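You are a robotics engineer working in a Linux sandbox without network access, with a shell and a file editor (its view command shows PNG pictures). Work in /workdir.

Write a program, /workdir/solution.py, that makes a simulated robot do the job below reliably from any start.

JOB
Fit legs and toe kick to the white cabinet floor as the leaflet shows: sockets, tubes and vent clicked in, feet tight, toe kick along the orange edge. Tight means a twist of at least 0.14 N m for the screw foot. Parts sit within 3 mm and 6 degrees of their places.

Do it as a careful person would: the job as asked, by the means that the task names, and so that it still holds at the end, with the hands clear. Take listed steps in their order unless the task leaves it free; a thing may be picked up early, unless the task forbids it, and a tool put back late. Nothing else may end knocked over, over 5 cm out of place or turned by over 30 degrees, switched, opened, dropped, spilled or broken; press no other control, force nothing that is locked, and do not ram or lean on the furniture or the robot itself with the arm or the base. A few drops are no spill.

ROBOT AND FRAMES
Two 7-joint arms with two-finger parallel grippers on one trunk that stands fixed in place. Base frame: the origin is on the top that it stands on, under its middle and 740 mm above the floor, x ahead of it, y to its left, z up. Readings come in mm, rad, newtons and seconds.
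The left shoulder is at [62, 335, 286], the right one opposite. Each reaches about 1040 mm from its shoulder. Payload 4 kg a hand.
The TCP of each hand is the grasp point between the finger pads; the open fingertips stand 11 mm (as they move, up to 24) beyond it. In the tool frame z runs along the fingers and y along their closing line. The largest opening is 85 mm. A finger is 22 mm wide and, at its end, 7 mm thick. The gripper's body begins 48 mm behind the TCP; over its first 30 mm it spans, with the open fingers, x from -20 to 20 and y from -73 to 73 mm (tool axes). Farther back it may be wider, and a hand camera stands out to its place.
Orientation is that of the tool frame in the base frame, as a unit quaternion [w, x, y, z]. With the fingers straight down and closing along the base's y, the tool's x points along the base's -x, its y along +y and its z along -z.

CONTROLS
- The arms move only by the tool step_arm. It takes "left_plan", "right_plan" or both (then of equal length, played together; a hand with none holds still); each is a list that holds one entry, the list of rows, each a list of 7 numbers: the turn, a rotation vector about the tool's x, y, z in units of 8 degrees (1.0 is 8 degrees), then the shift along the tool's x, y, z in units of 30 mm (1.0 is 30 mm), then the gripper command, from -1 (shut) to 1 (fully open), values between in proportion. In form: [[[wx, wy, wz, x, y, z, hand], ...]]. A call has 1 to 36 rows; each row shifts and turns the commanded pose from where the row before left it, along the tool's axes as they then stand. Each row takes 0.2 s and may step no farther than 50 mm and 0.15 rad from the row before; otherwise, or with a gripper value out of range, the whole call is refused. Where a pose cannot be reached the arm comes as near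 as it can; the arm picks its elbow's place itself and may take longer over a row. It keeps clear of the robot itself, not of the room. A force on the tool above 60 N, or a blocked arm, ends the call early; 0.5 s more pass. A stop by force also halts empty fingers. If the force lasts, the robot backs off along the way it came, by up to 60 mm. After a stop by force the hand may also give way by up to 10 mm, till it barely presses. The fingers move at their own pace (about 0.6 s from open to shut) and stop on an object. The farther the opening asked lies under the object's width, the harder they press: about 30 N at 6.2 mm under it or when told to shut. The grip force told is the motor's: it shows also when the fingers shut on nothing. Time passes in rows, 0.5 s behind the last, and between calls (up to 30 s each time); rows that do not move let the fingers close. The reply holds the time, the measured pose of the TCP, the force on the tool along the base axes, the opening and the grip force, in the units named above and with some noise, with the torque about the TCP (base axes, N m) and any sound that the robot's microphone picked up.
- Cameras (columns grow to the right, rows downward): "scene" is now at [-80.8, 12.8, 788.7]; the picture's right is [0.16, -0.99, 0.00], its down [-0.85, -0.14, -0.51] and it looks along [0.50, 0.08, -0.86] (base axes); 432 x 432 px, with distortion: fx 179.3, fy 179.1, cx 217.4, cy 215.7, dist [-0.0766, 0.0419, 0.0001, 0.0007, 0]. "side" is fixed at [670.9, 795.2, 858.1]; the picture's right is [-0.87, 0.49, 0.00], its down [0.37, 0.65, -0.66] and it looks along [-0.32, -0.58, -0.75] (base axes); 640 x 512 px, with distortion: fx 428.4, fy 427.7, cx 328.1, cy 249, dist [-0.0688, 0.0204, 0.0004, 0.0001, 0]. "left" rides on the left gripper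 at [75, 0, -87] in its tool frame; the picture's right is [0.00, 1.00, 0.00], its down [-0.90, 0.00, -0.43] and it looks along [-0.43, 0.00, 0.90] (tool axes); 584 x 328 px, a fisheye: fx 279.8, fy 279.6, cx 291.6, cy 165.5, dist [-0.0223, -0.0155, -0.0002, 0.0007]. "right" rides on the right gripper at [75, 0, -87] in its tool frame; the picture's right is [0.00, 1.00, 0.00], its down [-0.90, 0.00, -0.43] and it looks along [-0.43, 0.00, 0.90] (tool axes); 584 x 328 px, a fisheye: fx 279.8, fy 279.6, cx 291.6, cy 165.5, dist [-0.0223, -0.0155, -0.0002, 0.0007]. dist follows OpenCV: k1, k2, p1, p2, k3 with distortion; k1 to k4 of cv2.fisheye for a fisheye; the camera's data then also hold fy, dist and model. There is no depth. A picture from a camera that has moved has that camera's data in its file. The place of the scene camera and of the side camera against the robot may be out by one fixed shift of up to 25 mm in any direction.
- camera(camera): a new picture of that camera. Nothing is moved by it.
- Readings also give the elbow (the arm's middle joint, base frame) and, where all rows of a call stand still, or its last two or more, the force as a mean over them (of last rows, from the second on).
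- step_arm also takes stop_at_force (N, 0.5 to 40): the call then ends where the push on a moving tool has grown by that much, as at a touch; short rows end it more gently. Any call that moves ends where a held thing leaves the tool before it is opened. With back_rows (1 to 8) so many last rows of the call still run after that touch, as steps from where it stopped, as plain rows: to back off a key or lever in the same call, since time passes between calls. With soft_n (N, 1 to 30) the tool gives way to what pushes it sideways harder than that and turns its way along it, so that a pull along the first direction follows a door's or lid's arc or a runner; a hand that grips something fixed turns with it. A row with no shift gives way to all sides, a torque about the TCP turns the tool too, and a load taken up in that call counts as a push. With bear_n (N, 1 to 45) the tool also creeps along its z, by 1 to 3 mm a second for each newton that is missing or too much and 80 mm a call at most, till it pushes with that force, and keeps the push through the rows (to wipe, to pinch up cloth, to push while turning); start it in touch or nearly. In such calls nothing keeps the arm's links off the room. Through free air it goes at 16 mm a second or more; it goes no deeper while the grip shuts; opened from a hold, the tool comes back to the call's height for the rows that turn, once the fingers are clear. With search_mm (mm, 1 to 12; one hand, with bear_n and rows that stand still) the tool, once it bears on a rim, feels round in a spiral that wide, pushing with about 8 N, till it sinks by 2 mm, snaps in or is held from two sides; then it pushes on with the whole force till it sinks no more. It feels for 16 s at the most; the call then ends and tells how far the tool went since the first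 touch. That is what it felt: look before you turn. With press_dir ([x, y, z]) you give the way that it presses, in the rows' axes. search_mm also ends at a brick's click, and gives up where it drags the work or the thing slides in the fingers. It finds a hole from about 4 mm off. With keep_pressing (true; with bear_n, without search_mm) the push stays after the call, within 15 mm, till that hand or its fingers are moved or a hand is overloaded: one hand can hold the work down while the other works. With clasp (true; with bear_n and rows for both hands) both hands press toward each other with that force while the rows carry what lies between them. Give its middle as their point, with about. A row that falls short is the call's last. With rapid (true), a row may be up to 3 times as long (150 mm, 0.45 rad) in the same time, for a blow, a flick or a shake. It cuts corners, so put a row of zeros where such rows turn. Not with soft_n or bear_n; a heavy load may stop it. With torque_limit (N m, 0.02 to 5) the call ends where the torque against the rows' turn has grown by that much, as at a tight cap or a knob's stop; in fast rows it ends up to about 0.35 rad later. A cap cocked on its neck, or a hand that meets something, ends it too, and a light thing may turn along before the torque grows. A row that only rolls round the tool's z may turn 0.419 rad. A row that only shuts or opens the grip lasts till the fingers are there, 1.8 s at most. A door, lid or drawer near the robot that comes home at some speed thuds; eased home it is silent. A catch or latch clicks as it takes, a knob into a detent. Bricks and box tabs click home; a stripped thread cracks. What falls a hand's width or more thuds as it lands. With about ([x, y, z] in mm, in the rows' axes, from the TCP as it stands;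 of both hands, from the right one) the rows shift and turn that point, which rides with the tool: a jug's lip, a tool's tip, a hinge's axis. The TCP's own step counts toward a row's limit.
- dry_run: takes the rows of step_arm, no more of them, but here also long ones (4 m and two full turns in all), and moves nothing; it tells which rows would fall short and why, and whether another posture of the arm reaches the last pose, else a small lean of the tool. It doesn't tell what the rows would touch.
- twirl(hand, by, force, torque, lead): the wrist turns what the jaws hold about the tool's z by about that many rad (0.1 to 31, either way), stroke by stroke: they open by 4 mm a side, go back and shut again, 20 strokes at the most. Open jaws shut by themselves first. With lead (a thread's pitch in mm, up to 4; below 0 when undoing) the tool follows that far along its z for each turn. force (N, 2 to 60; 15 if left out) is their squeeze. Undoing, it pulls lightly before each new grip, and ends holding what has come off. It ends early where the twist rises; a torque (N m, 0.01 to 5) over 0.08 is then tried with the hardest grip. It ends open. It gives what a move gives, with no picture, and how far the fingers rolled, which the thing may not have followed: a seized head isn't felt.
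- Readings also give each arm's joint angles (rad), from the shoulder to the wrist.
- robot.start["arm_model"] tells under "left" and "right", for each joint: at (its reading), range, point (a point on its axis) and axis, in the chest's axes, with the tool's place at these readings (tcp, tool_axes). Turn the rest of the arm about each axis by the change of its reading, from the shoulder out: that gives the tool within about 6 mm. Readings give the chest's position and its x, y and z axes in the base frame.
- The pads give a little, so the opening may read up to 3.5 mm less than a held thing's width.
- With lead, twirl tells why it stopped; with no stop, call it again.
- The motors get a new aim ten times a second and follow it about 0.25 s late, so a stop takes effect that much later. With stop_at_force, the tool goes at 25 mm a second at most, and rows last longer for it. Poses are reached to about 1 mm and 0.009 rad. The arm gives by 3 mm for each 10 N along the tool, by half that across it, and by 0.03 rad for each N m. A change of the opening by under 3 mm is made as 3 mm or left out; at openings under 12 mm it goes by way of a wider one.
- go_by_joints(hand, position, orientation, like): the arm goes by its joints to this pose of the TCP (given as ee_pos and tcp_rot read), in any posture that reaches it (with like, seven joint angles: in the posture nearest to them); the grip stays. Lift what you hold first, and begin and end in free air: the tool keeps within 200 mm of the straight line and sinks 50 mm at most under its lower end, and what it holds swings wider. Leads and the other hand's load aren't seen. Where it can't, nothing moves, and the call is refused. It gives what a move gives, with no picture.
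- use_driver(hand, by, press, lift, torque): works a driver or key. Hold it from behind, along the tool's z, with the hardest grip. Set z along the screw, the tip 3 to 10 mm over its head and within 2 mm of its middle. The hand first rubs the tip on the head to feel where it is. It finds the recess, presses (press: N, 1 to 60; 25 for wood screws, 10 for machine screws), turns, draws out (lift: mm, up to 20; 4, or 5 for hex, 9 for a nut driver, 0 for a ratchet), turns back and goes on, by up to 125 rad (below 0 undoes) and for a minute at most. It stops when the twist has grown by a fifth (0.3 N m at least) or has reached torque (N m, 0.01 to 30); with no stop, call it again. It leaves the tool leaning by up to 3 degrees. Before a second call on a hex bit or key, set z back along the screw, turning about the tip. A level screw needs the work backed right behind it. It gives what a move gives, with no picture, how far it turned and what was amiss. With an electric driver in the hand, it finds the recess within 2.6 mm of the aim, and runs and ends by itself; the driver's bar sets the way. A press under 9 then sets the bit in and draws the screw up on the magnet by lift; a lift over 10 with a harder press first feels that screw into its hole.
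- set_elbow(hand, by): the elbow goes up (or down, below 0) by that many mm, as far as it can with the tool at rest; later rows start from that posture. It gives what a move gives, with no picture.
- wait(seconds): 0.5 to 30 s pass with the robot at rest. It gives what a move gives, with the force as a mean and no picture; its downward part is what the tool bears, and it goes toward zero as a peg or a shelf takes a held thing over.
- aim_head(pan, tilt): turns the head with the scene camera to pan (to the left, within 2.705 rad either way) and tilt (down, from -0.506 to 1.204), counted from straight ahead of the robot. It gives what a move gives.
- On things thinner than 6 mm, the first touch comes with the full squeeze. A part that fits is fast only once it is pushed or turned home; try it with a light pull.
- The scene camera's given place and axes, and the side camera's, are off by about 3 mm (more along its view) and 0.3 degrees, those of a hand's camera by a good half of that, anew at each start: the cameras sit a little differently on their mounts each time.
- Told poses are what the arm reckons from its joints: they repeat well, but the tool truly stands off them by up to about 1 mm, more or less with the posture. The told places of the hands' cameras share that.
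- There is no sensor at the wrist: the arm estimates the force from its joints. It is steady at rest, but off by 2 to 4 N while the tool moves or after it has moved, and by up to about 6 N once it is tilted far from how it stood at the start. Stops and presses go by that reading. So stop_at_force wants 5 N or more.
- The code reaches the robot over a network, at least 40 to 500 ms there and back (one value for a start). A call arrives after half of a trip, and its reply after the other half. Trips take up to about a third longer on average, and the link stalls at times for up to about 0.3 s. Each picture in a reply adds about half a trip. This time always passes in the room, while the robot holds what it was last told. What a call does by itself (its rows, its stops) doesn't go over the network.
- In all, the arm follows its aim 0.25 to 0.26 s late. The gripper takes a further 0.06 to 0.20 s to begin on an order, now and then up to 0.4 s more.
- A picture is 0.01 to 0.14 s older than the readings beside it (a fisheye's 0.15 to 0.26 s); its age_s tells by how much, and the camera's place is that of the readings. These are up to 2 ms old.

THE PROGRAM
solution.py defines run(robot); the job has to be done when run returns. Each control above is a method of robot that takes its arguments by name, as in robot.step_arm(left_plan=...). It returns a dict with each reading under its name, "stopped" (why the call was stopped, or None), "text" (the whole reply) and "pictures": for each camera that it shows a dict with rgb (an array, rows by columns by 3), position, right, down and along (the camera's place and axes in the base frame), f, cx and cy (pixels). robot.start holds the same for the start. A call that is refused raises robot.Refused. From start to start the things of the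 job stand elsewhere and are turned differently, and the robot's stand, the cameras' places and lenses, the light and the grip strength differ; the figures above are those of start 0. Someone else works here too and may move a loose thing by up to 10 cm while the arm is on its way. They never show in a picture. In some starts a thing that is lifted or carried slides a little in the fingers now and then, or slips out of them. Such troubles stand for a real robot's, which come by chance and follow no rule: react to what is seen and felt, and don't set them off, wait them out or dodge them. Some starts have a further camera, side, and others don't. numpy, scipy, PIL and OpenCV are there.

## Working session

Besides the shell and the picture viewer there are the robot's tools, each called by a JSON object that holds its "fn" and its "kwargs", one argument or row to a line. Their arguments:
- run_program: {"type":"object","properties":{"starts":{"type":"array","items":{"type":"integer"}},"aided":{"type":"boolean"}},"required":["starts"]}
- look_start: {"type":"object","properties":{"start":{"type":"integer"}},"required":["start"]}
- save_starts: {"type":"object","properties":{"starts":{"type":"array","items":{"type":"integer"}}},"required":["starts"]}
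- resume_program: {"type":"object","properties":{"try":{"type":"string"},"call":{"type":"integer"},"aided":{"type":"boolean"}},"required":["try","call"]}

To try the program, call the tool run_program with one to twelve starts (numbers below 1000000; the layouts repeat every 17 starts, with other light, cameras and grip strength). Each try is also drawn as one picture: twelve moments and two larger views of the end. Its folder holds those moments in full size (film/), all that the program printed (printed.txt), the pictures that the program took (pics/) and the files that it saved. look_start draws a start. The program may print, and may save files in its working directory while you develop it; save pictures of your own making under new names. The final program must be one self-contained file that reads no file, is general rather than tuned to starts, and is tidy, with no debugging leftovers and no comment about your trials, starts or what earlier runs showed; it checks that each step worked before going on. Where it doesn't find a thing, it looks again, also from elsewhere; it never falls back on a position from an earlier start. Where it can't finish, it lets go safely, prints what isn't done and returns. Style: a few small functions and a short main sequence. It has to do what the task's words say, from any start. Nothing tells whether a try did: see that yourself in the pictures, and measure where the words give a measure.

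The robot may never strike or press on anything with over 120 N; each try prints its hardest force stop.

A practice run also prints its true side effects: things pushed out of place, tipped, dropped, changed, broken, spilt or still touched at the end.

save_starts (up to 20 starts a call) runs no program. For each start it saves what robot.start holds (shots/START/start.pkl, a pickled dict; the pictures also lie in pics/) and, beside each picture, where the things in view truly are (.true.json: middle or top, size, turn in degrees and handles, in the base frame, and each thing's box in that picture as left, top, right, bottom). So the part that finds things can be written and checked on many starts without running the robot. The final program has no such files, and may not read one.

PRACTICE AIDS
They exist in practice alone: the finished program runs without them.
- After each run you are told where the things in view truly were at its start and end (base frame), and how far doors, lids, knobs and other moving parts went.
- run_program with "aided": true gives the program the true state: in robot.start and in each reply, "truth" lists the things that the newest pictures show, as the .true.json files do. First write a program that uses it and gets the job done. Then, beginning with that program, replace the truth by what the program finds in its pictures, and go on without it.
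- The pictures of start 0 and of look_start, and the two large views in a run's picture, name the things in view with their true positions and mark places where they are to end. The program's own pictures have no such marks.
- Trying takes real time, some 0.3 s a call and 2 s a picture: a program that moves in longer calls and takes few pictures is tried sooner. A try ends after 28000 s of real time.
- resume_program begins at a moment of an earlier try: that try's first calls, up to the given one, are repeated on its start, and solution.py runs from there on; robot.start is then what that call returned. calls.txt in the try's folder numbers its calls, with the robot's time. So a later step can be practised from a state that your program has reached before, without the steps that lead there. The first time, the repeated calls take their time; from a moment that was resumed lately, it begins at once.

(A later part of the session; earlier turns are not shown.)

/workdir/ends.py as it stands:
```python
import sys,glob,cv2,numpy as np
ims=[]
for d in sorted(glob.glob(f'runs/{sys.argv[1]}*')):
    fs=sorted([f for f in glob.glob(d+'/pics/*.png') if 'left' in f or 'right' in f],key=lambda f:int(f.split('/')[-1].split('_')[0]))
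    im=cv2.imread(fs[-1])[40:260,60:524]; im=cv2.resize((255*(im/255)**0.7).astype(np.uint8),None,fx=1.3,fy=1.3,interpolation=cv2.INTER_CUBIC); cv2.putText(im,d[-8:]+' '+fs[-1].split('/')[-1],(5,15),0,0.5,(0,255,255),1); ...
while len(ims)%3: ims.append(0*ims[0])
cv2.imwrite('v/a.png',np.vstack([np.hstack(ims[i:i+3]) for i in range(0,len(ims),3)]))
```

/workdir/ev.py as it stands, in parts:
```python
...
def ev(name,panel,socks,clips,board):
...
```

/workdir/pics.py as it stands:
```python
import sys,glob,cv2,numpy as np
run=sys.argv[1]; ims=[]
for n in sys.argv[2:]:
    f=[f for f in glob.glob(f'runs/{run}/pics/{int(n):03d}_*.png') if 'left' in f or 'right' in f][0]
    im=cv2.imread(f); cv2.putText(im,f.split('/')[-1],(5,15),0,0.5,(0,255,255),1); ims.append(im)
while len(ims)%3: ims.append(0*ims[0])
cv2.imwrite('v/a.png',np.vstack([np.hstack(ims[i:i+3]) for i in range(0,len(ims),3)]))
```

{"fn": "run_program", "kwargs": {
  "starts": [220,221,222,223,224,225,226,227,228,229],
  "aided": false
}}

```text
start 220: the program ran to its end; ended at 1584 s after 439 calls; force stops 0; side effects: none; picture: runs/038_start220/film.png
truly, at the start (base frame, mm): cabinet floor middle [293.0, -211.0, 9.0], turned -94.0 degrees; toe kick clip middle [435.0, 114.0, 14.0], turned 100.0 degrees; toe kick clip middle [531.0, 275.0, 14.0], turned 7.0 degrees; toe kick board middle [515.0, -470.0, 50.0], turned -90.0 degrees; leg socket middle [148.0, 57.0, 19.0], turned 121.0 degrees; leg tube middle [166.0, -463.0, 15.0], turned -2.0 degrees; screw foot middle [439.0, -609.0, 22.0], turned 94.0 degrees; leg socket middle [199.0, 206.0, 19.0], turned 54.0 degrees; leg tube middle [275.0, -621.0, 15.0], turned 59.0 degrees; screw foot middle [328.0, -447.0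, 22.0], turned -90.0 degrees; leg socket middle [480.0, -197.0, 19.0], turned -159.0 degrees; leg tube middle [123.0, -611.0, 15.0], turned 155.0 degrees; screw foot middle [349.0, -654.0, 22.0], turned 88.0 degrees; leg socket middle [293.0, 135.0, 19.0], turned -15.0 degrees; leg tube middle [259.0, -525.0, 15.0], turned -61.0 degrees; screw foot middle [576.0, -352.0, 22.0], turned -33.0 degrees
truly, at the end (base frame, mm): cabinet floor middle [293.0, -211.0, 9.0], turned -94.0 degrees; toe kick clip middle [216.0, -330.0, 32.0], turned -94.0 degrees; toe kick clip middle [233.0, -81.0, 32.0], turned -94.0 degrees; toe kick board middle [196.0, -204.0, 66.0], turned -94.0 degrees; leg socket middle [362.0, -91.0, 26.0], turned 176.0 degrees; leg tube middle [362.0, -91.0, 62.0], turned 130.0 degrees; screw foot middle [362.0, -91.0, 93.0], turned -116.0 degrees; leg socket middle [225.0, -331.0, 26.0], turned 86.0 degrees; leg tube middle [225.0, -332.0, 62.0], turned 70.0 degrees; screw foot middle [345.0, -339.0, 93.0], turned -47.0 degrees; leg socket middle [343.0, -340.0, 26.0], turned 176.0 degrees; leg tube middle [244.0, -81.0, 62.0], turned 107.0 degrees; screw foot middle [244.0, -81.0, 93.0], turned 147.0 degrees; leg socket middle [244.0, -82.0, 26.0], turned -4.0 degrees; leg tube middle [344.0, -340.0, 62.0], turned 41.0 degrees; screw foot middle [225.0, -332.0, 93.0], turned -51.0 degrees
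All parts are fitted.

start 221: the program ran to its end; ended at 1641 s after 536 calls; force stops 0; side effects: none; picture: runs/038_start221/film.png
truly, at the start (base frame, mm): cabinet floor middle [350.0, 147.0, 9.0], turned -82.0 degrees; toe kick clip middle [420.0, 456.0, 14.0], turned 112.0 degrees; toe kick clip middle [396.0, 645.0, 14.0], turned -13.0 degrees; toe kick board middle [515.0, -170.0, 50.0], turned -90.0 degrees; leg socket middle [137.0, 174.0, 19.0], turned -8.0 degrees; leg tube middle [265.0, -236.0, 15.0], turned -38.0 degrees; screw foot middle [138.0, -153.0, 22.0], turned 24.0 degrees; leg socket middle [135.0, 435.0, 19.0], turned 111.0 degrees; leg tube middle [136.0, 81.0, 15.0], turned -136.0 degrees; screw foot middle [211.0, -371.0, 22.0], turned -49.0 degrees; leg socket middle [162.0, 336.0, 19.0], turned 75.0 degrees; leg tube middle [244.0, -116.0, 15.0], turned 134.0 degrees; screw foot middle [369.0, -283.0, 22.0], turned -63.0 degrees; leg socket middle [256.0, 416.0, 19.0], turned 129.0 degrees; leg tube middle [311.0, -140.0, 15.0], turned 79.0 degrees; screw foot middle [364.0, -383.0, 22.0], turned -57.0 degrees
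truly, at the end (base frame, mm): cabinet floor middle [349.0, 145.0, 9.0], turned -81.0 degrees; toe kick clip middle [300.0, 10.0, 32.0], turned -81.0 degrees; toe kick clip middle [262.0, 258.0, 32.0], turned -81.0 degrees; toe kick board middle [253.0, 131.0, 66.0], turned -81.0 degrees; leg socket middle [310.0, 12.0, 26.0], turned -81.0 degrees; leg tube middle [389.0, 278.0, 62.0], turned -111.0 degrees; screw foot middle [389.0, 278.0, 93.0], turned 35.0 degrees; leg socket middle [427.0, 30.0, 26.0], turned -81.0 degrees; leg tube middle [272.0, 259.0, 62.0], turned -126.0 degrees; screw foot middle [272.0, 259.0, 93.0], turned -68.0 degrees; leg socket middle [272.0, 259.0, 26.0], turned 99.0 degrees; leg tube middle [310.0, 13.0, 62.0], turned -141.0 degrees; screw foot middle [427.0, 30.0, 93.0], turned -68.0 degrees; leg socket middle [389.0, 278.0, 26.0], turned 99.0 degrees; leg tube middle [427.0, 30.0, 62.0], turned -111.0 degrees; screw foot middle [310.0, 13.0, 93.0], turned -47.0 degrees
All parts are fitted.

start 222: the program ran to its end; ended at 1689 s after 497 calls; force stops 0; side effects: none; picture: runs/038_start222/film.png
truly, at the start (base frame, mm): cabinet floor middle [274.0, 170.0, 9.0], turned -90.0 degrees; toe kick clip middle [345.0, 504.0, 14.0], turned 86.0 degrees; toe kick clip middle [481.0, 585.0, 14.0], turned 40.0 degrees; toe kick board middle [465.0, -120.0, 50.0], turned -90.0 degrees; leg socket middle [50.0, 485.0, 19.0], turned 24.0 degrees; leg tube middle [222.0, -342.0, 15.0], turned 129.0 degrees; screw foot middle [102.0, 6.0, 22.0], turned -31.0 degrees; leg socket middle [162.0, 483.0, 19.0], turned 128.0 degrees; leg tube middle [62.0, -96.0, 15.0], turned -82.0 degrees; screw foot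 middle [520.0, -83.0, 22.0], turned 15.0 degrees; leg socket middle [104.0, 221.0, 19.0], turned -161.0 degrees; leg tube middle [159.0, -85.0, 15.0], turned -62.0 degrees; screw foot middle [263.0, -77.0, 22.0], turned 162.0 degrees; leg socket middle [257.0, 464.0, 19.0], turned 101.0 degrees; leg tube middle [100.0, -205.0, 15.0], turned -26.0 degrees; screw foot middle [330.0, -252.0, 22.0], turned -170.0 degrees
truly, at the end (base frame, mm): cabinet floor middle [275.0, 170.0, 9.0], turned -91.0 degrees; toe kick clip middle [208.0, 296.0, 32.0], turned -91.0 degrees; toe kick clip middle [204.0, 46.0, 32.0], turned -91.0 degrees; toe kick board middle [178.0, 172.0, 66.0], turned 89.0 degrees; leg socket middle [332.0, 44.0, 26.0], turned -1.0 degrees; leg tube middle [218.0, 296.0, 62.0], turned -63.0 degrees; screw foot middle [218.0, 296.0, 93.0], turned -104.0 degrees; leg socket middle [214.0, 46.0, 26.0], turned 179.0 degrees; leg tube middle [337.0, 294.0, 62.0], turned 89.0 degrees; screw foot middle [331.0, 45.0, 93.0], turned 16.0 degrees; leg socket middle [219.0, 296.0, 26.0], turned 179.0 degrees; leg tube middle [331.0, 44.0, 62.0], turned -120.0 degrees; screw foot middle [214.0, 46.0, 93.0], turned 179.0 degrees; leg socket middle [337.0, 294.0, 26.0], turned 89.0 degrees; leg tube middle [214.0, 46.0, 62.0], turned -121.0 degrees; screw foot middle [337.0, 295.0, 93.0], turned -48.0 degrees
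All parts are fitted.

start 223: the program ran to its end; ended at 1609 s after 526 calls; force stops 0; side effects: none; picture: runs/038_start223/film.png
truly, at the start (base frame, mm): cabinet floor middle [338.0, -11.0, 9.0], turned -87.0 degrees; toe kick clip middle [425.0, 284.0, 14.0], turned -85.0 degrees; toe kick clip middle [566.0, 394.0, 14.0], turned 1.0 degrees; toe kick board middle [515.0, -270.0, 50.0], turned -90.0 degrees; leg socket middle [86.0, 139.0, 19.0], turned 51.0 degrees; leg tube middle [317.0, -506.0, 15.0], turned -125.0 degrees; screw foot middle [139.0, 15.0, 22.0], turned -159.0 degrees; leg socket middle [194.0, 324.0, 19.0], turned 10.0 degrees; leg tube middle [577.0, -142.0, 15.0], turned -9.0 degrees; screw foot middle [22.0, -234.0, 22.0], turned 43.0 degrees; leg socket middle [317.0, 276.0, 19.0], turned 163.0 degrees; leg tube middle [217.0, -424.0, 15.0], turned -124.0 degrees; screw foot middle [76.0, -110.0, 22.0], turned 169.0 degrees; leg socket middle [321.0, 359.0, 19.0], turned 94.0 degrees; leg tube middle [161.0, -259.0, 15.0], turned 144.0 degrees; screw foot middle [361.0, -384.0, 22.0], turned 64.0 degrees
truly, at the end (base frame, mm): cabinet floor middle [330.0, -8.0, 9.0], turned -85.0 degrees; toe kick clip middle [273.0, -137.0, 32.0], turned -85.0 degrees; toe kick clip middle [251.0, 110.0, 32.0], turned -85.0 degrees; toe kick board middle [234.0, -18.0, 66.0], turned -85.0 degrees; leg socket middle [401.0, -127.0, 26.0], turned 95.0 degrees; leg tube middle [401.0, -127.0, 62.0], turned 109.0 degrees; screw foot middle [260.0, 110.0, 93.0], turned 162.0 degrees; leg socket middle [283.0, -138.0, 26.0], turned 5.0 degrees; leg tube middle [260.0, 111.0, 62.0], turned -100.0 degrees;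 screw foot middle [378.0, 123.0, 93.0], turned 79.0 degrees; leg socket middle [378.0, 122.0, 26.0], turned 95.0 degrees; leg tube middle [284.0, -138.0, 62.0], turned -55.0 degrees; screw foot middle [284.0, -138.0, 93.0], turned -92.0 degrees; leg socket middle [260.0, 111.0, 26.0], turned 5.0 degrees; leg tube middle [378.0, 122.0, 62.0], turned 33.0 degrees; screw foot middle [401.0, -127.0, 93.0], turned 146.0 degrees
Trying again: the fingers did not get hold of the socket.
Trying again: the socket did not click.
All parts are fitted.

start 224: the program ran to its end; ended at 1903 s after 553 calls; force stops 0; side effects: none; picture: runs/038_start224/film.png
truly, at the start (base frame, mm): cabinet floor middle [341.0, -185.0, 9.0], turned -90.0 degrees; toe kick clip middle [441.0, 105.0, 14.0], turned -90.0 degrees; toe kick clip middle [364.0, 198.0, 14.0], turned -91.0 degrees; toe kick board middle [515.0, -470.0, 50.0], turned -90.0 degrees; leg socket middle [111.0, 69.0, 19.0], turned -74.0 degrees; leg tube middle [91.0, -475.0, 15.0], turned 46.0 degrees; screw foot middle [606.0, -441.0, 22.0], turned 140.0 degrees; leg socket middle [233.0, 62.0, 19.0], turned 144.0 degrees; leg tube middle [255.0, -577.0, 15.0], turned -52.0 degrees; screw foot middle [431.0, -616.0, 22.0], turned -148.0 degrees; leg socket middle [316.0, 50.0, 19.0], turned 91.0 degrees; leg tube middle [160.0, -691.0, 15.0], turned 175.0 degrees; screw foot middle [329.0, -680.0, 22.0], turned 173.0 degrees; leg socket middle [425.0, 288.0, 19.0], turned -47.0 degrees; leg tube middle [317.0, -516.0, 38.0], turned 146.0 degrees; screw foot middle [288.0, -414.0, 22.0], turned 73.0 degrees
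truly, at the end (base frame, mm): cabinet floor middle [337.0, -185.0, 9.0], turned -89.0 degrees; toe kick clip middle [266.0, -63.0, 32.0], turned -88.0 degrees; toe kick clip middle [272.0, -313.0, 32.0], turned -88.0 degrees; toe kick board middle [241.0, -189.0, 66.0], turned 91.0 degrees; leg socket middle [400.0, -309.0, 26.0], turned -179.0 degrees; leg tube middle [282.0, -311.0, 62.0], turned -105.0 degrees; screw foot middle [394.0, -59.0, 93.0], turned 144.0 degrees; leg socket middle [394.0, -59.0, 26.0], turned -179.0 degrees; leg tube middle [276.0, -62.0, 62.0], turned 106.0 degrees; screw foot middle [276.0, -62.0, 93.0], turned 23.0 degrees; leg socket middle [276.0, -62.0, 26.0], turned 91.0 degrees; leg tube middle [394.0, -59.0, 62.0], turned 106.0 degrees; screw foot middle [400.0, -308.0, 93.0], turned 179.0 degrees; leg socket middle [282.0, -311.0, 26.0], turned 91.0 degrees; leg tube middle [400.0, -308.0, 62.0], turned 163.0 degrees; screw foot middle [281.0, -311.0, 93.0], turned 121.0 degrees
Trying again: the socket has slipped out.
Trying again: the fingers did not get hold of the socket.
Trying again: the clip does not go all the way down.
All parts are fitted.

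start 225: the program ran to its end; ended at 1818 s after 521 calls; force stops 0; side effects: none; picture: runs/038_start225/film.png
truly, at the start (base frame, mm): cabinet floor middle [274.0, 170.0, 9.0], turned -90.0 degrees; toe kick clip middle [342.0, 417.0, 14.0], turned -163.0 degrees; toe kick clip middle [466.0, 532.0, 14.0], turned 88.0 degrees; toe kick board middle [465.0, -120.0, 50.0], turned -90.0 degrees; leg socket middle [148.0, 609.0, 19.0], turned -127.0 degrees; leg tube middle [349.0, -358.0, 15.0], turned -147.0 degrees; screw foot middle [598.0, -75.0, 22.0], turned 90.0 degrees; leg socket middle [254.0, 449.0, 19.0], turned -161.0 degrees; leg tube middle [91.0, 108.0, 15.0], turned -104.0 degrees; screw foot middle [262.0, -156.0, 22.0], turned 91.0 degrees; leg socket middle [330.0, 559.0, 19.0], turned 169.0 degrees; leg tube middle [174.0, -54.0, 15.0], turned -73.0 degrees; screw foot middle [521.0, -28.0, 22.0], turned -116.0 degrees; leg socket middle [109.0, 439.0, 19.0], turned -72.0 degrees; leg tube middle [424.0, -250.0, 15.0], turned 86.0 degrees; screw foot middle [383.0, -163.0, 22.0], turned -90.0 degrees
truly, at the end (base frame, mm): cabinet floor middle [273.0, 172.0, 9.0], turned -92.0 degrees; toe kick clip middle [208.0, 298.0, 32.0], turned -92.0 degrees; toe kick clip middle [201.0, 48.0, 32.0], turned -91.0 degrees; toe kick board middle [176.0, 173.0, 66.0], turned -92.0 degrees; leg socket middle [329.0, 45.0, 26.0], turned -92.0 degrees; leg tube middle [336.0, 296.0, 63.0], turned -153.0 degrees; screw foot middle [330.0, 45.0, 93.0], turned 61.0 degrees; leg socket middle [212.0, 49.0, 26.0], turned 178.0 degrees; leg tube middle [218.0, 298.0, 62.0], turned -92.0 degrees; screw foot middle [212.0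, 49.0, 93.0], turned 121.0 degrees; leg socket middle [336.0, 296.0, 27.0], turned 178.0 degrees; leg tube middle [330.0, 45.0, 62.0], turned -121.0 degrees; screw foot middle [218.0, 298.0, 93.0], turned -83.0 degrees; leg socket middle [218.0, 299.0, 26.0], turned 178.0 degrees; leg tube middle [212.0, 49.0, 62.0], turned 178.0 degrees; screw foot middle [335.0, 297.0, 94.0], turned 17.0 degrees
Trying again: the fingers did not get hold of the tube.
All parts are fitted.

start 226: the program ran to its end; ended at 1609 s after 489 calls; force stops 0; side effects: none; picture: runs/038_start226/film.png
truly, at the start (base frame, mm): cabinet floor middle [324.0, 20.0, 9.0], turned -90.0 degrees; toe kick clip middle [398.0, 257.0, 14.0], turned -80.0 degrees; toe kick clip middle [408.0, 417.0, 14.0], turned 60.0 degrees; toe kick board middle [515.0, -270.0, 50.0], turned -90.0 degrees; leg socket middle [155.0, 407.0, 19.0], turned -158.0 degrees; leg tube middle [380.0, -393.0, 15.0], turned -44.0 degrees; screw foot middle [99.0, 58.0, 22.0], turned 123.0 degrees; leg socket middle [295.0, 311.0, 19.0], turned 24.0 degrees; leg tube middle [213.0, -255.0, 15.0], turned -158.0 degrees; screw foot middle [567.0, -135.0, 22.0], turned 98.0 degrees; leg socket middle [44.0, 214.0, 19.0], turned -33.0 degrees; leg tube middle [303.0, -482.0, 15.0], turned -30.0 degrees; screw foot middle [244.0, -395.0, 22.0], turned 136.0 degrees; leg socket middle [157.0, 171.0, 19.0], turned -63.0 degrees; leg tube middle [593.0, -394.0, 15.0], turned -57.0 degrees; screw foot middle [606.0, -222.0, 22.0], turned 35.0 degrees
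truly, at the end (base frame, mm): cabinet floor middle [321.0, 22.0, 9.0], turned -92.0 degrees; toe kick clip middle [255.0, 149.0, 32.0], turned -92.0 degrees; toe kick clip middle [247.0, -102.0, 32.0], turned -91.0 degrees; toe kick board middle [223.0, 24.0, 66.0], turned -92.0 degrees; leg socket middle [259.0, -102.0, 26.0], turned -92.0 degrees; leg tube middle [266.0, 148.0, 62.0], turned -76.0 degrees; screw foot middle [266.0, 148.0, 93.0], turned 122.0 degrees; leg socket middle [384.0, 145.0, 26.0], turned -2.0 degrees; leg tube middle [259.0, -102.0, 62.0], turned 58.0 degrees; screw foot middle [384.0, 145.0, 93.0], turned 114.0 degrees; leg socket middle [377.0, -105.0, 26.0], turned -92.0 degrees; leg tube middle [384.0, 145.0, 62.0], turned -152.0 degrees; screw foot middle [259.0, -103.0, 93.0], turned 106.0 degrees; leg socket middle [266.0, 148.0, 26.0], turned -92.0 degrees; leg tube middle [377.0, -105.0, 62.0], turned 104.0 degrees; screw foot middle [377.0, -105.0, 93.0], turned 79.0 degrees
All parts are fitted.

start 227: the program ran to its end; ended at 1776 s after 575 calls; force stops 0; side effects: none; picture: runs/038_start227/film.png
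truly, at the start (base frame, mm): cabinet floor middle [324.0, 20.0, 9.0], turned -90.0 degrees; toe kick clip middle [457.0, 307.0, 14.0], turned -90.0 degrees; toe kick clip middle [441.0, 491.0, 14.0], turned 177.0 degrees; toe kick board middle [476.0, -267.0, 44.0], turned -89.0 degrees; leg socket middle [246.0, 355.0, 19.0], turned -169.0 degrees; leg tube middle [135.0, -80.0, 15.0], turned -179.0 degrees; screw foot middle [304.0, -323.0, 22.0], turned 50.0 degrees; leg socket middle [174.0, 442.0, 19.0], turned -110.0 degrees; leg tube middle [428.0, -491.0, 15.0], turned 160.0 degrees; screw foot middle [569.0, -224.0, 22.0], turned -62.0 degrees; leg socket middle [277.0, 270.0, 19.0], turned 94.0 degrees; leg tube middle [127.0, -228.0, 15.0], turned -168.0 degrees; screw foot middle [672.0, -208.0, 22.0], turned -70.0 degrees; leg socket middle [323.0, 364.0, 19.0], turned -86.0 degrees; leg tube middle [58.0, -408.0, 15.0], turned 6.0 degrees; screw foot middle [376.0, -406.0, 22.0], turned -15.0 degrees
truly, at the end (base frame, mm): cabinet floor middle [320.0, 19.0, 9.0], turned -94.0 degrees; toe kick clip middle [261.0, 149.0, 32.0], turned -94.0 degrees; toe kick clip middle [244.0, -100.0, 32.0], turned -94.0 degrees; toe kick board middle [223.0, 24.0, 66.0], turned -94.0 degrees; leg socket middle [371.0, -110.0, 26.0], turned 176.0 degrees; leg tube middle [370.0, -109.0, 62.0], turned 86.0 degrees; screw foot middle [270.0, 146.0, 93.0], turned -14.0 degrees; leg socket middle [253.0, -101.0, 26.0], turned -94.0 degrees; leg tube middle [271.0, 147.0, 62.0], turned -64.0 degrees; screw foot middle [370.0, -109.0, 93.0], turned -19.0 degrees; leg socket middle [271.0, 148.0, 26.0], turned 86.0 degrees; leg tube middle [390.0, 139.0, 62.0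], turned 55.0 degrees; screw foot middle [390.0, 139.0, 93.0], turned -72.0 degrees; leg socket middle [389.0, 139.0, 26.0], turned -94.0 degrees; leg tube middle [253.0, -101.0, 62.0], turned 57.0 degrees; screw foot middle [253.0, -101.0, 93.0], turned 105.0 degrees
All parts are fitted.

start 228: the program ran to its end; ended at 3181 s after 1079 calls; force stops 0; side effects: none; picture: runs/038_start228/film.png
truly, at the start (base frame, mm): cabinet floor middle [340.0, 110.0, 9.0], turned -89.0 degrees; toe kick clip middle [404.0, 354.0, 14.0], turned 69.0 degrees; toe kick clip middle [445.0, 478.0, 14.0], turned -59.0 degrees; toe kick board middle [515.0, -170.0, 50.0], turned -90.0 degrees; leg socket middle [145.0, 215.0, 19.0], turned -178.0 degrees; leg tube middle [234.0, -349.0, 15.0], turned 107.0 degrees; screw foot middle [139.0, -119.0, 22.0], turned -176.0 degrees; leg socket middle [266.0, 396.0, 19.0], turned -132.0 degrees; leg tube middle [299.0, -162.0, 15.0], turned 102.0 degrees; screw foot middle [133.0, -23.0, 22.0], turned 23.0 degrees; leg socket middle [524.0, 586.0, 19.0], turned -81.0 degrees; leg tube middle [131.0, 60.0, 15.0], turned -156.0 degrees; screw foot middle [223.0, -215.0, 22.0], turned 133.0 degrees; leg socket middle [97.0, 422.0, 19.0], turned 99.0 degrees; leg tube middle [327.0, -336.0, 15.0], turned 66.0 degrees; screw foot middle [421.0, -313.0, 22.0], turned 82.0 degrees
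truly, at the end (base frame, mm): cabinet floor middle [342.0, 89.0, 9.0], turned -87.0 degrees; toe kick clip middle [281.0, -39.0, 32.0], turned -87.0 degrees; toe kick clip middle [267.0, 210.0, 32.0], turned -87.0 degrees; toe kick board middle [246.0, 83.0, 66.0], turned -87.0 degrees; leg socket middle [276.0, 210.0, 26.0], turned -177.0 degrees; leg tube middle [277.0, 210.0, 62.0], turned -132.0 degrees; screw foot middle [277.0, 210.0, 93.0], turned -78.0 degrees; leg socket middle [394.0, 218.0, 26.0], turned -177.0 degrees; leg tube middle [394.0, 218.0, 62.0], turned -101.0 degrees; screw foot middle [291.0, -40.0, 93.0], turned 15.0 degrees; leg socket middle [409.0, -32.0, 26.0], turned -177.0 degrees; leg tube middle [291.0, -40.0, 62.0], turned -28.0 degrees; screw foot middle [394.0, 218.0, 93.0], turned 137.0 degrees; leg socket middle [291.0, -39.0, 26.0], turned 93.0 degrees; leg tube middle [409.0, -32.0, 62.0], turned 169.0 degrees; screw foot middle [409.0, -32.0, 93.0], turned 119.0 degrees
Trying again: the arm stopped on its way: stopped (left hand): the held thing left the tool; the commanded pose is now the measured one.
Trying again: the arm stopped on its way: stopped (right hand): the held thing left the tool; the commanded pose is now the measured one.
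Trying again: the clip does not go all the way down.
Trying again: the arm stopped on its way: stopped (left hand): the held thing left the tool; the commanded pose is now the measured one.
Trying again: the arm stopped on its way: stopped (left hand): the held thing left the tool; the commanded pose is now the measured one.
Trying again: no way to grasp a vent.
Not finished: no vent is to be found. Not fitted: vent x1.

start 229: the program ran to its end; ended at 1483 s after 478 calls; force stops 0; side effects: none; picture: runs/038_start229/film.png
truly, at the start (base frame, mm): cabinet floor middle [322.0, -75.0, 9.0], turned -90.0 degrees; toe kick clip middle [85.0, 134.0, 14.0], turned -170.0 degrees; toe kick clip middle [531.0, 297.0, 14.0], turned 8.0 degrees; toe kick board middle [515.0, -370.0, 50.0], turned -90.0 degrees; leg socket middle [390.0, 178.0, 19.0], turned 167.0 degrees; leg tube middle [78.0, -439.0, 15.0], turned -126.0 degrees; screw foot middle [367.0, -347.0, 22.0], turned -90.0 degrees; leg socket middle [290.0, 174.0, 19.0], turned 102.0 degrees; leg tube middle [170.0, -489.0, 15.0], turned -89.0 degrees; screw foot middle [386.0, -557.0, 22.0], turned 19.0 degrees; leg socket middle [160.0, -104.0, 19.0], turned 98.0 degrees; leg tube middle [148.0, -316.0, 15.0], turned 113.0 degrees; screw foot middle [274.0, -512.0, 22.0], turned -95.0 degrees; leg socket middle [332.0, 305.0, 19.0], turned -49.0 degrees; leg tube middle [261.0, -385.0, 15.0], turned 63.0 degrees; screw foot middle [571.0, -250.0, 22.0], turned -37.0 degrees
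truly, at the end (base frame, mm): cabinet floor middle [321.0, -74.0, 9.0], turned -91.0 degrees; toe kick clip middle [250.0, -198.0, 32.0], turned -91.0 degrees; toe kick clip middle [255.0, 53.0, 32.0], turned -91.0 degrees; toe kick board middle [224.0, -71.0, 66.0], turned -91.0 degrees; leg socket middle [260.0, -198.0, 26.0], turned 89.0 degrees; leg tube middle [378.0, -200.0, 62.0], turned -75.0 degrees; screw foot middle [383.0, 50.0, 93.0], turned 18.0 degrees; leg socket middle [383.0, 50.0, 26.0], turned 89.0 degrees; leg tube middle [259.0, -197.0, 62.0], turned -46.0 degrees; screw foot middle [378.0, -199.0, 93.0], turned 125.0 degrees; leg socket middle [265.0, 52.0, 26.0], turned 89.0 degrees; leg tube middle [266.0, 52.0, 62.0], turned -91.0 degrees; screw foot middle [266.0, 52.0, 93.0], turned 102.0 degrees; leg socket middle [378.0, -200.0, 26.0], turned 179.0 degrees; leg tube middle [383.0, 50.0, 62.0], turned -122.0 degrees; screw foot middle [259.0, -197.0, 93.0], turned 9.0 degrees
All parts are fitted.
```

```bash
cd /workdir; cat > /tmp/e38.py <<'E'
import sys; sys.path.insert(0,'/workdir')
from ev import *
ev('220',(293,-211,-94),((362,-91),(225,-331),(343,-340),(244,-82)),((216,-330),(233,-81)),(196,-204))
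ev('221',(349,145,-81),((310,12),(427,30),(272,259),(389,278)),((300,10),(262,258)),(253,131))
ev('222',(275,170,-91),((332,44),(214,46),(219,296),(337,294)),((208,296),(204,46)),(178,172))
ev('223',(330,-8,-85),((401,-127),(283,-138),(378,122),(260,111)),((273,-137),(251,110)),(234,-18))
ev('224',(337,-185,-89),((400,-309),(394,-59),(276,-62),(282,-311)),((266,-63),(272,-313)),(241,-189))
ev('225',(273,172,-92),((329,45),(212,49),(336,296),(218,299)),((208,298),(201,48)),(176,173))
ev('226',(321,22,-92),((259,-102),(384,145),(377,-105),(266,148)),((255,149),(247,-102)),(223,24))
ev('227',(320,19,-94),((371,-110),(253,-101),(271,148),(389,139)),((261,149),(244,-100)),(223,24))
ev('228',(342,89,-87),((276,210),(394,218),(409,-32),(291,-39)),((281,-39),(267,210)),(246,83))
ev('229',(321,-74,-91),((260,-198),(383,50),(265,52),(378,-200)),((250,-198),(255,53)),(224,-71))
E
python3 /tmp/e38.py; python3 ends.py 038; cp v/a.png v/ends38.png; ls runs/038_start228/pics | grep png | sort -n | tr '\n' ' ' | sed 's/.png//g' | cut -c1-4000; grep -v "wait\|camera" runs/038_start228/calls.txt | sed -n '330,470p' | cut -c1-110 | awk '{printf "%s:%s:%s ", $1,$2,substr($4,1,4)}'
```

```text
220 yaw -4.4 sock err 0.3 clips [[-68.1, -124.5], [-70.1, 125.0]] board [-97.7  -0.4] off 0.4
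221 yaw 8.8 sock err 0.6 clips [[-69.4, -125.7], [-69.1, 125.2]] board [-97.4   1.1] off 1.1
222 yaw -1.1 sock err 0.2 clips [[-69.8, 124.7], [-69.0, -125.4]] board [-97.4   0.1] off 0.2
223 yaw 5.3 sock err 0.4 clips [[-69.0, -123.2], [-68.2, 124.8]] board [-96.9  -1.1] off 1.3
224 yaw 1.3 sock err 0.5 clips [[-68.9, 123.9], [-68.8, -126.2]] board [-96.9  -1.5] off 1.7
225 yaw -1.5 sock err 0.7 clips [[-68.9, 124.0], [-69.3, -126.1]] board [-97.6  -1.8] off 1.8
226 yaw -1.6 sock err 0.3 clips [[-69.9, 125.5], [-71.0, -125.6]] board [-98.4  -0.3] off 0.9
227 yaw -4.2 sock err 0.5 clips [[-69.1, 125.3], [-67.9, -124.3]] board [-97.9  -2.1] off 2.1
228 yaw 3.5 sock err 0.4 clips [[-69.1, -124.2], [-67.9, 125.1]] board [-96.6  -0.3] off 1.0
229 yaw -1.1 sock err 0.2 clips [[-69.0, -125.4], [-68.9, 125.7]] board [-97.4   1.1] off 1.1
000_left 000_right 000_scene 000_side 007_left 011_left 014_left 018_left 022_left 025_left 030_right 034_right 037_right 041_right 044_right 048_right 054_right 058_right 065_left 069_left 076_left 082_left 090_left 093_left 097_left 100_left 104_left 108_left 112_left 115_left 120_left 125_left 129_left 143_right 148_right 151_right 155_right 171_left 176_left 180_left 184_left 196_left 201_left 206_left 216_right 222_right 228_right 231_right 237_right 240_right 243_right 248_right 253_right 256_right 271_left 276_left 281_left 284_left 290_left 298_left 301_left 304_left 309_left 312_left 315_left 320_left 323_left 326_left 331_left 335_left 340_left 344_left 347_left 350_left 354_left 357_left 360_left 364_right 368_right 371_right 374_right 377_right 381_right 389_left 392_left 395_left 400_left 403_left 407_left 411_left 415_left 418_left 422_left 427_left 431_left 438_left 441_left 444_left 447_left 451_left 455_left 458_left 462_right 465_right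 468_right 472_right 475_right 478_right 485_left 488_left 491_left 495_left 498_left 501_left 508_right 513_right 516_right 522_right 527_right 533_right 539_right 554_left 559_left 566_left 578_left 583_left 588_left 591_left 598_right 601_right 604_right 611_left 616_left 620_left 633_right 638_right 641_right 650_right 655_right 660_right 669_right 674_right 677_right 687_right 692_right 695_right 708_right 713_right 716_right 731_left 736_left 740_left 753_left 758_left 762_left 775_left 780_left 784_left 791_left 800_left 805_left 811_left 815_left 818_left 823_left 828_left 833_left 837_left 846_right 859_left 862_left 865_left 869_left 874_left 879_left 887_right 894_right 902_right 909_right 914_left 917_left 920_left 923_left 926_left 929_left 933_right 936_right 939_right 942_right 945_right 948_right 955_right 960_right 963_right 967_right 971_right 975_right 980_right 983_right 986_right 990_left 993_left 996_left 1001_left 1004_left 1007_left 1011_right 1014_right 1017_right 1020_right 1023_right 1027_right 1034_right 1037_right 1040_right 1046_left 1049_left 1052_left 1056_left 1060_left 1063_left 1067_left 1070_left 1073_left 1076_left 1079_left 1082_left 1086_right 1089_right 1092_right 1095_right 1098_right 1108_right 1114_left 1117_left 1120_left 1126_right 1129_right 1132_right 1136_right 1139_right 1142_right 
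598:1589.6:step 599:1592.6:step 602:1602.6:go_b 603:1608.0:go_b 606:1611.9:step 607:1613.7:step 608:1615.0:step 609:1617.0:step 610:1619.5:step 611:1621.9:go_b 612:1623.5:go_b 615:1628.3:step 616:1629.7:step 617:1632.6:step 620:1636.7:go_b 623:1641.7:step 624:1645.1:step 625:1647.2:step 626:1649.2:step 627:1651.4:step 628:1657.8:step 629:1660.7:go_b 630:1661.9:go_b 633:1666.7:step 634:1668.4:step 635:1671.3:step 638:1676.0:go_b 641:1680.9:step 642:1684.5:step 643:1686.7:step 644:1752.7:twir 645:1767.0:twir 646:1768.2:step 647:1770.1:step 648:1774.0:step 649:1776.6:go_b 650:1777.9:go_b 653:1782.7:step 654:1784.8:step 655:1787.7:step 658:1791.7:go_b 661:1796.6:step 662:1800.2:step 663:1802.3:step 664:1867.0:twir 665:1905.1:twir 666:1906.3:step 667:1908.4:step 668:1913.7:go_b 669:1917.2:go_b 670:1918.4:step 671:1922.8:go_b 672:1926.3:go_b 675:1931.2:step 676:1933.0:step 677:1936.8:step 680:1939.7:go_b 681:1942.9:go_b 684:1947.9:step 685:1951.6:step 686:1953.7:step 687:2018.9:twir 688:2044.2:twir 689:2045.6:step 690:2047.5:step 691:2049.0:step 692:2054.2:go_b 693:2055.3:go_b 696:2060.2:step 697:2061.8:step 698:2064.8:step 701:2067.6:go_b 702:2070.5:go_b 705:2075.5:step 706:2079.0:step 707:2081.2:step 708:2149.4:twir 709:2172.9:twir 710:2174.1:step 711:2176.1:step 712:2177.8:step 713:2182.8:go_b 714:2183.9:go_b 717:2188.6:step 718:2189.9:step 719:2192.9:step 722:2199.3:go_b 723:2201.2:go_b 726:2206.9:step 727:2210.6:step 728:2211.7:step 729:2213.7:step 730:2220.1:go_b 733:2230.2:go_b 734:2233.5:step 735:2234.9:step 736:2236.2:step 737:2237.6:step 738:2239.5:step 739:2245.9:go_b 742:2251.2:step 743:2255.1:go_b 744:2256.2:go_b 747:2260.9:step 748:2262.3:step 749:2265.2:step 752:2268.6:go_b 753:2271.7:go_b 756:2274.7:go_b 759:2281.3:step 760:2288.2:go_b 761:2289.4:go_b 764:2291.9:go_b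 765:2296.1:go_b 766:2297.2:go_b 769:2299.8:go_b 770:2308.1:go_b 771:2309.3:go_b 774:2319.1:go_b 775:2322.6:go_b 778:2340.5:go_b 779:2345.3:go_b 780:2347.3:step 781:2350.5:go_b 782:2353.3:go_b 783:2355.4:go_b 784:2357.0:go_b 787:2364.4:step 788:2371.8:step 789:2372.7:step 790:2374.8:step 791:2380.4:go_b 792:2384.0:go_b 793:2387.5:go_b 794:2389.0:step 795:2402.0:go_b 796:2403.0:go_b 799:2407.0:go_b 802:2409.7:go_b 805:2416.3:step 806:2420.4:go_b 
```

View /workdir/v/ends38.png

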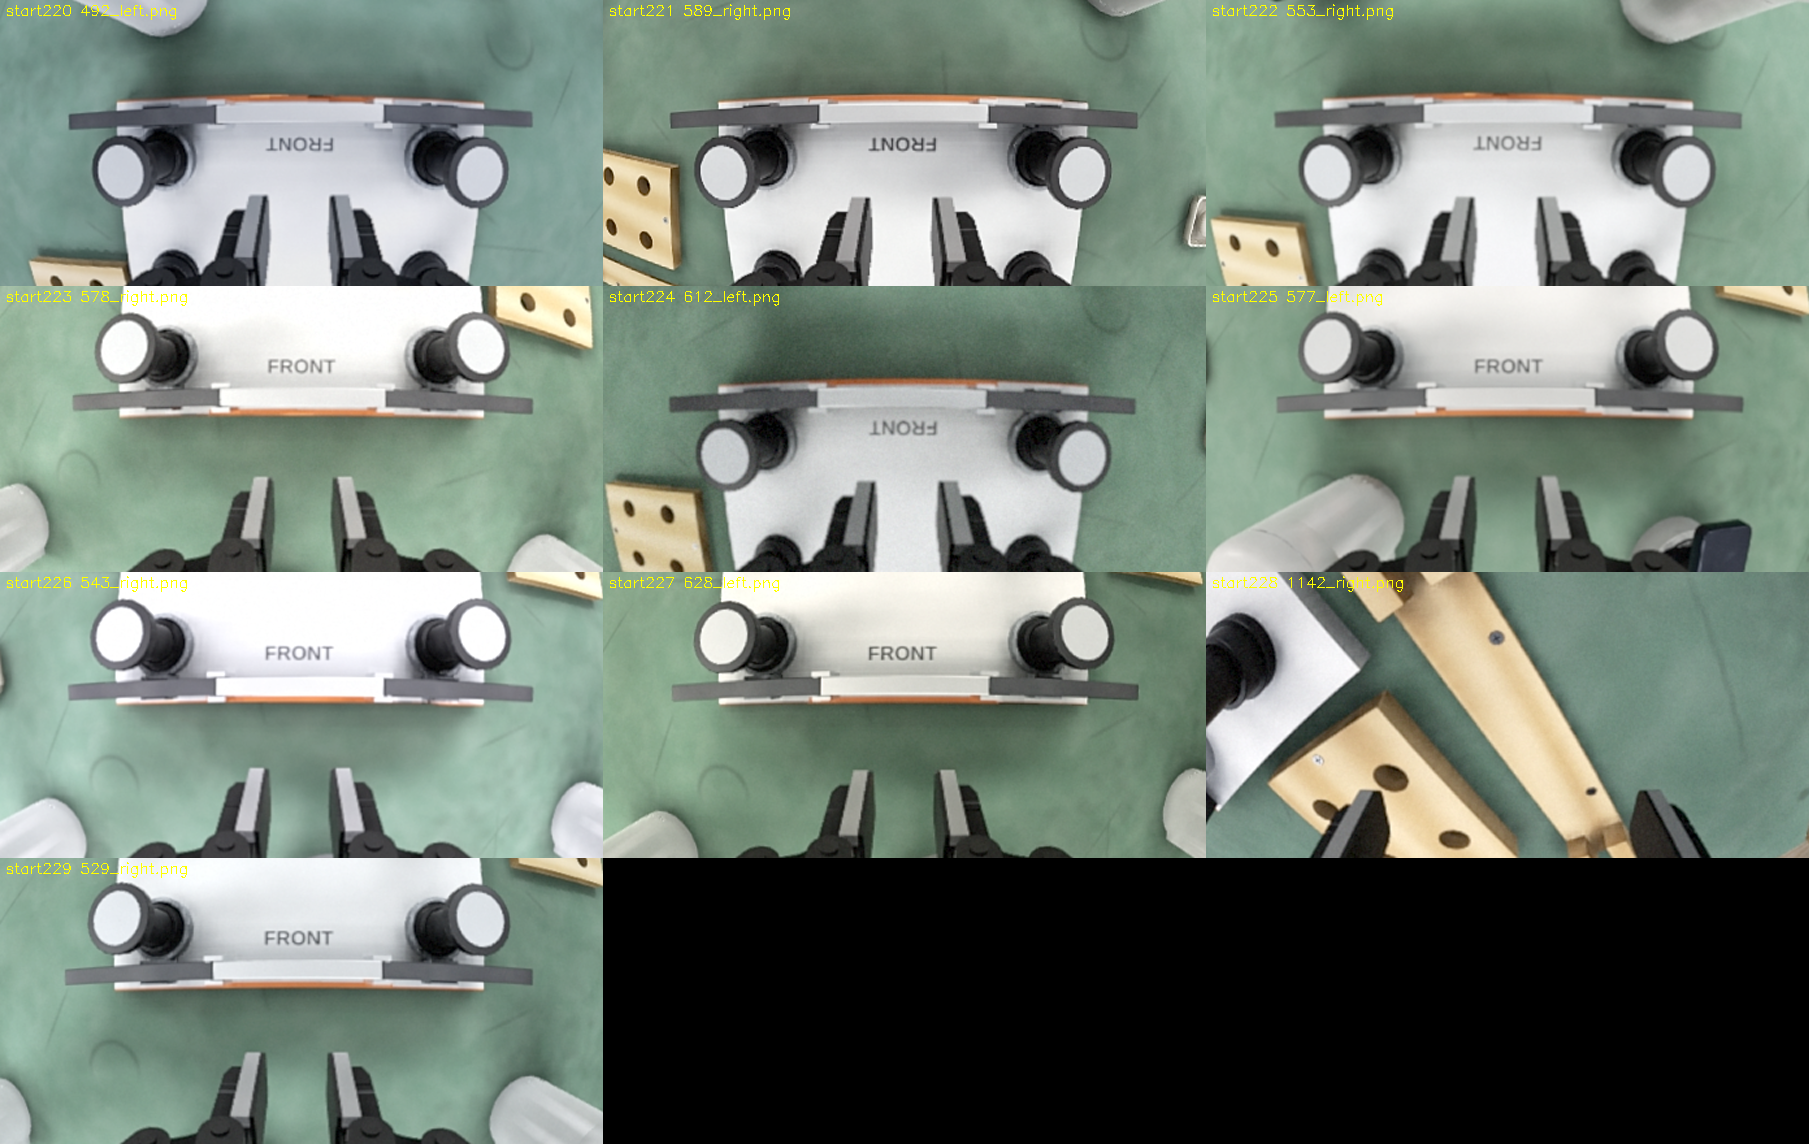

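View /workdir/runs/038_start228/film.png

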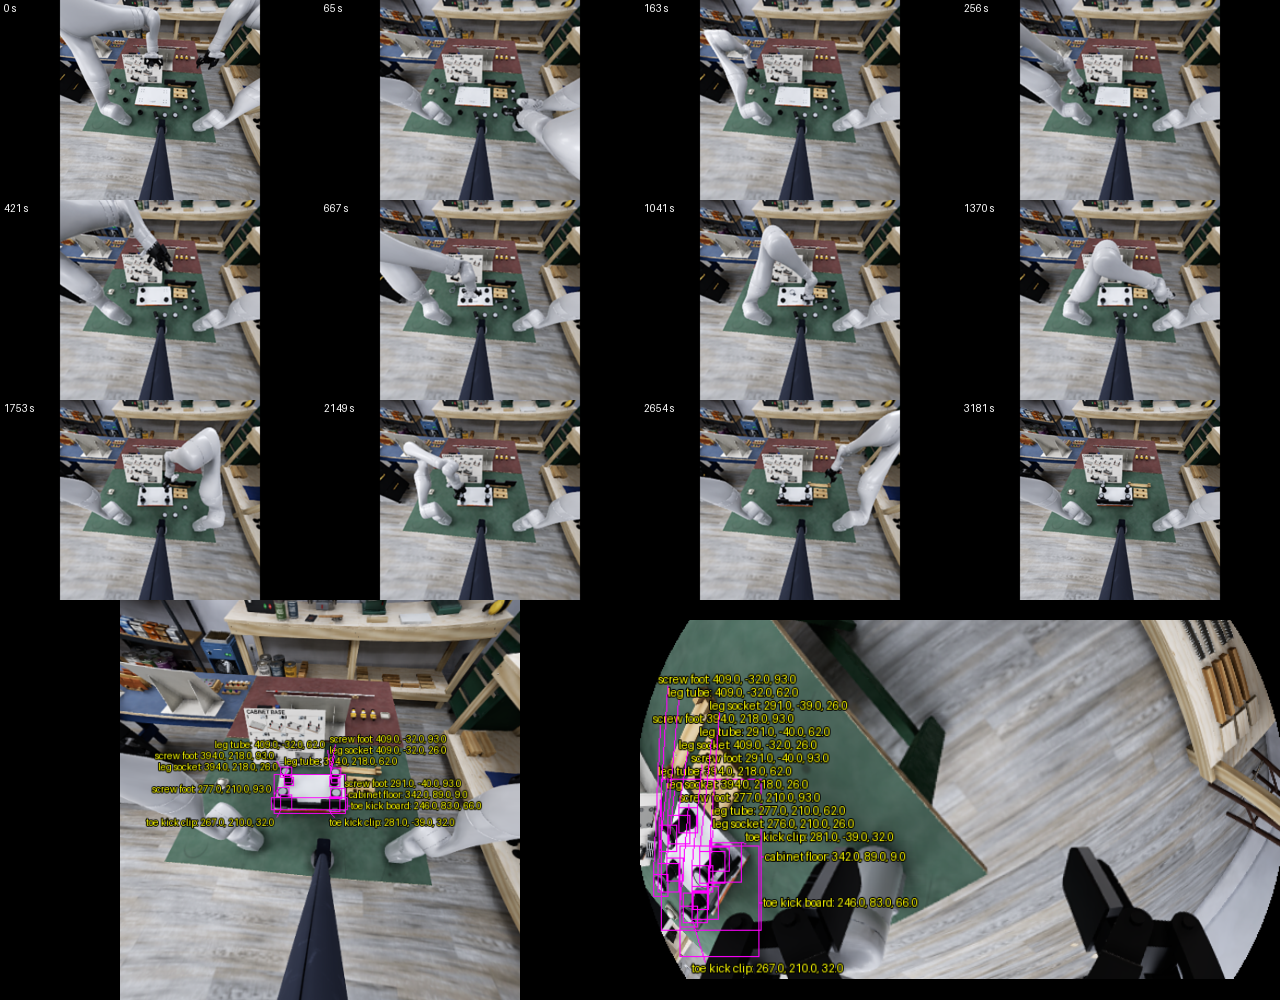

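```bash
cd /workdir; python3 pics.py 038_start228 800 805 811 815 818 823 833 837 846 859 862 865 869 874 879
```

```text
(no output)
```

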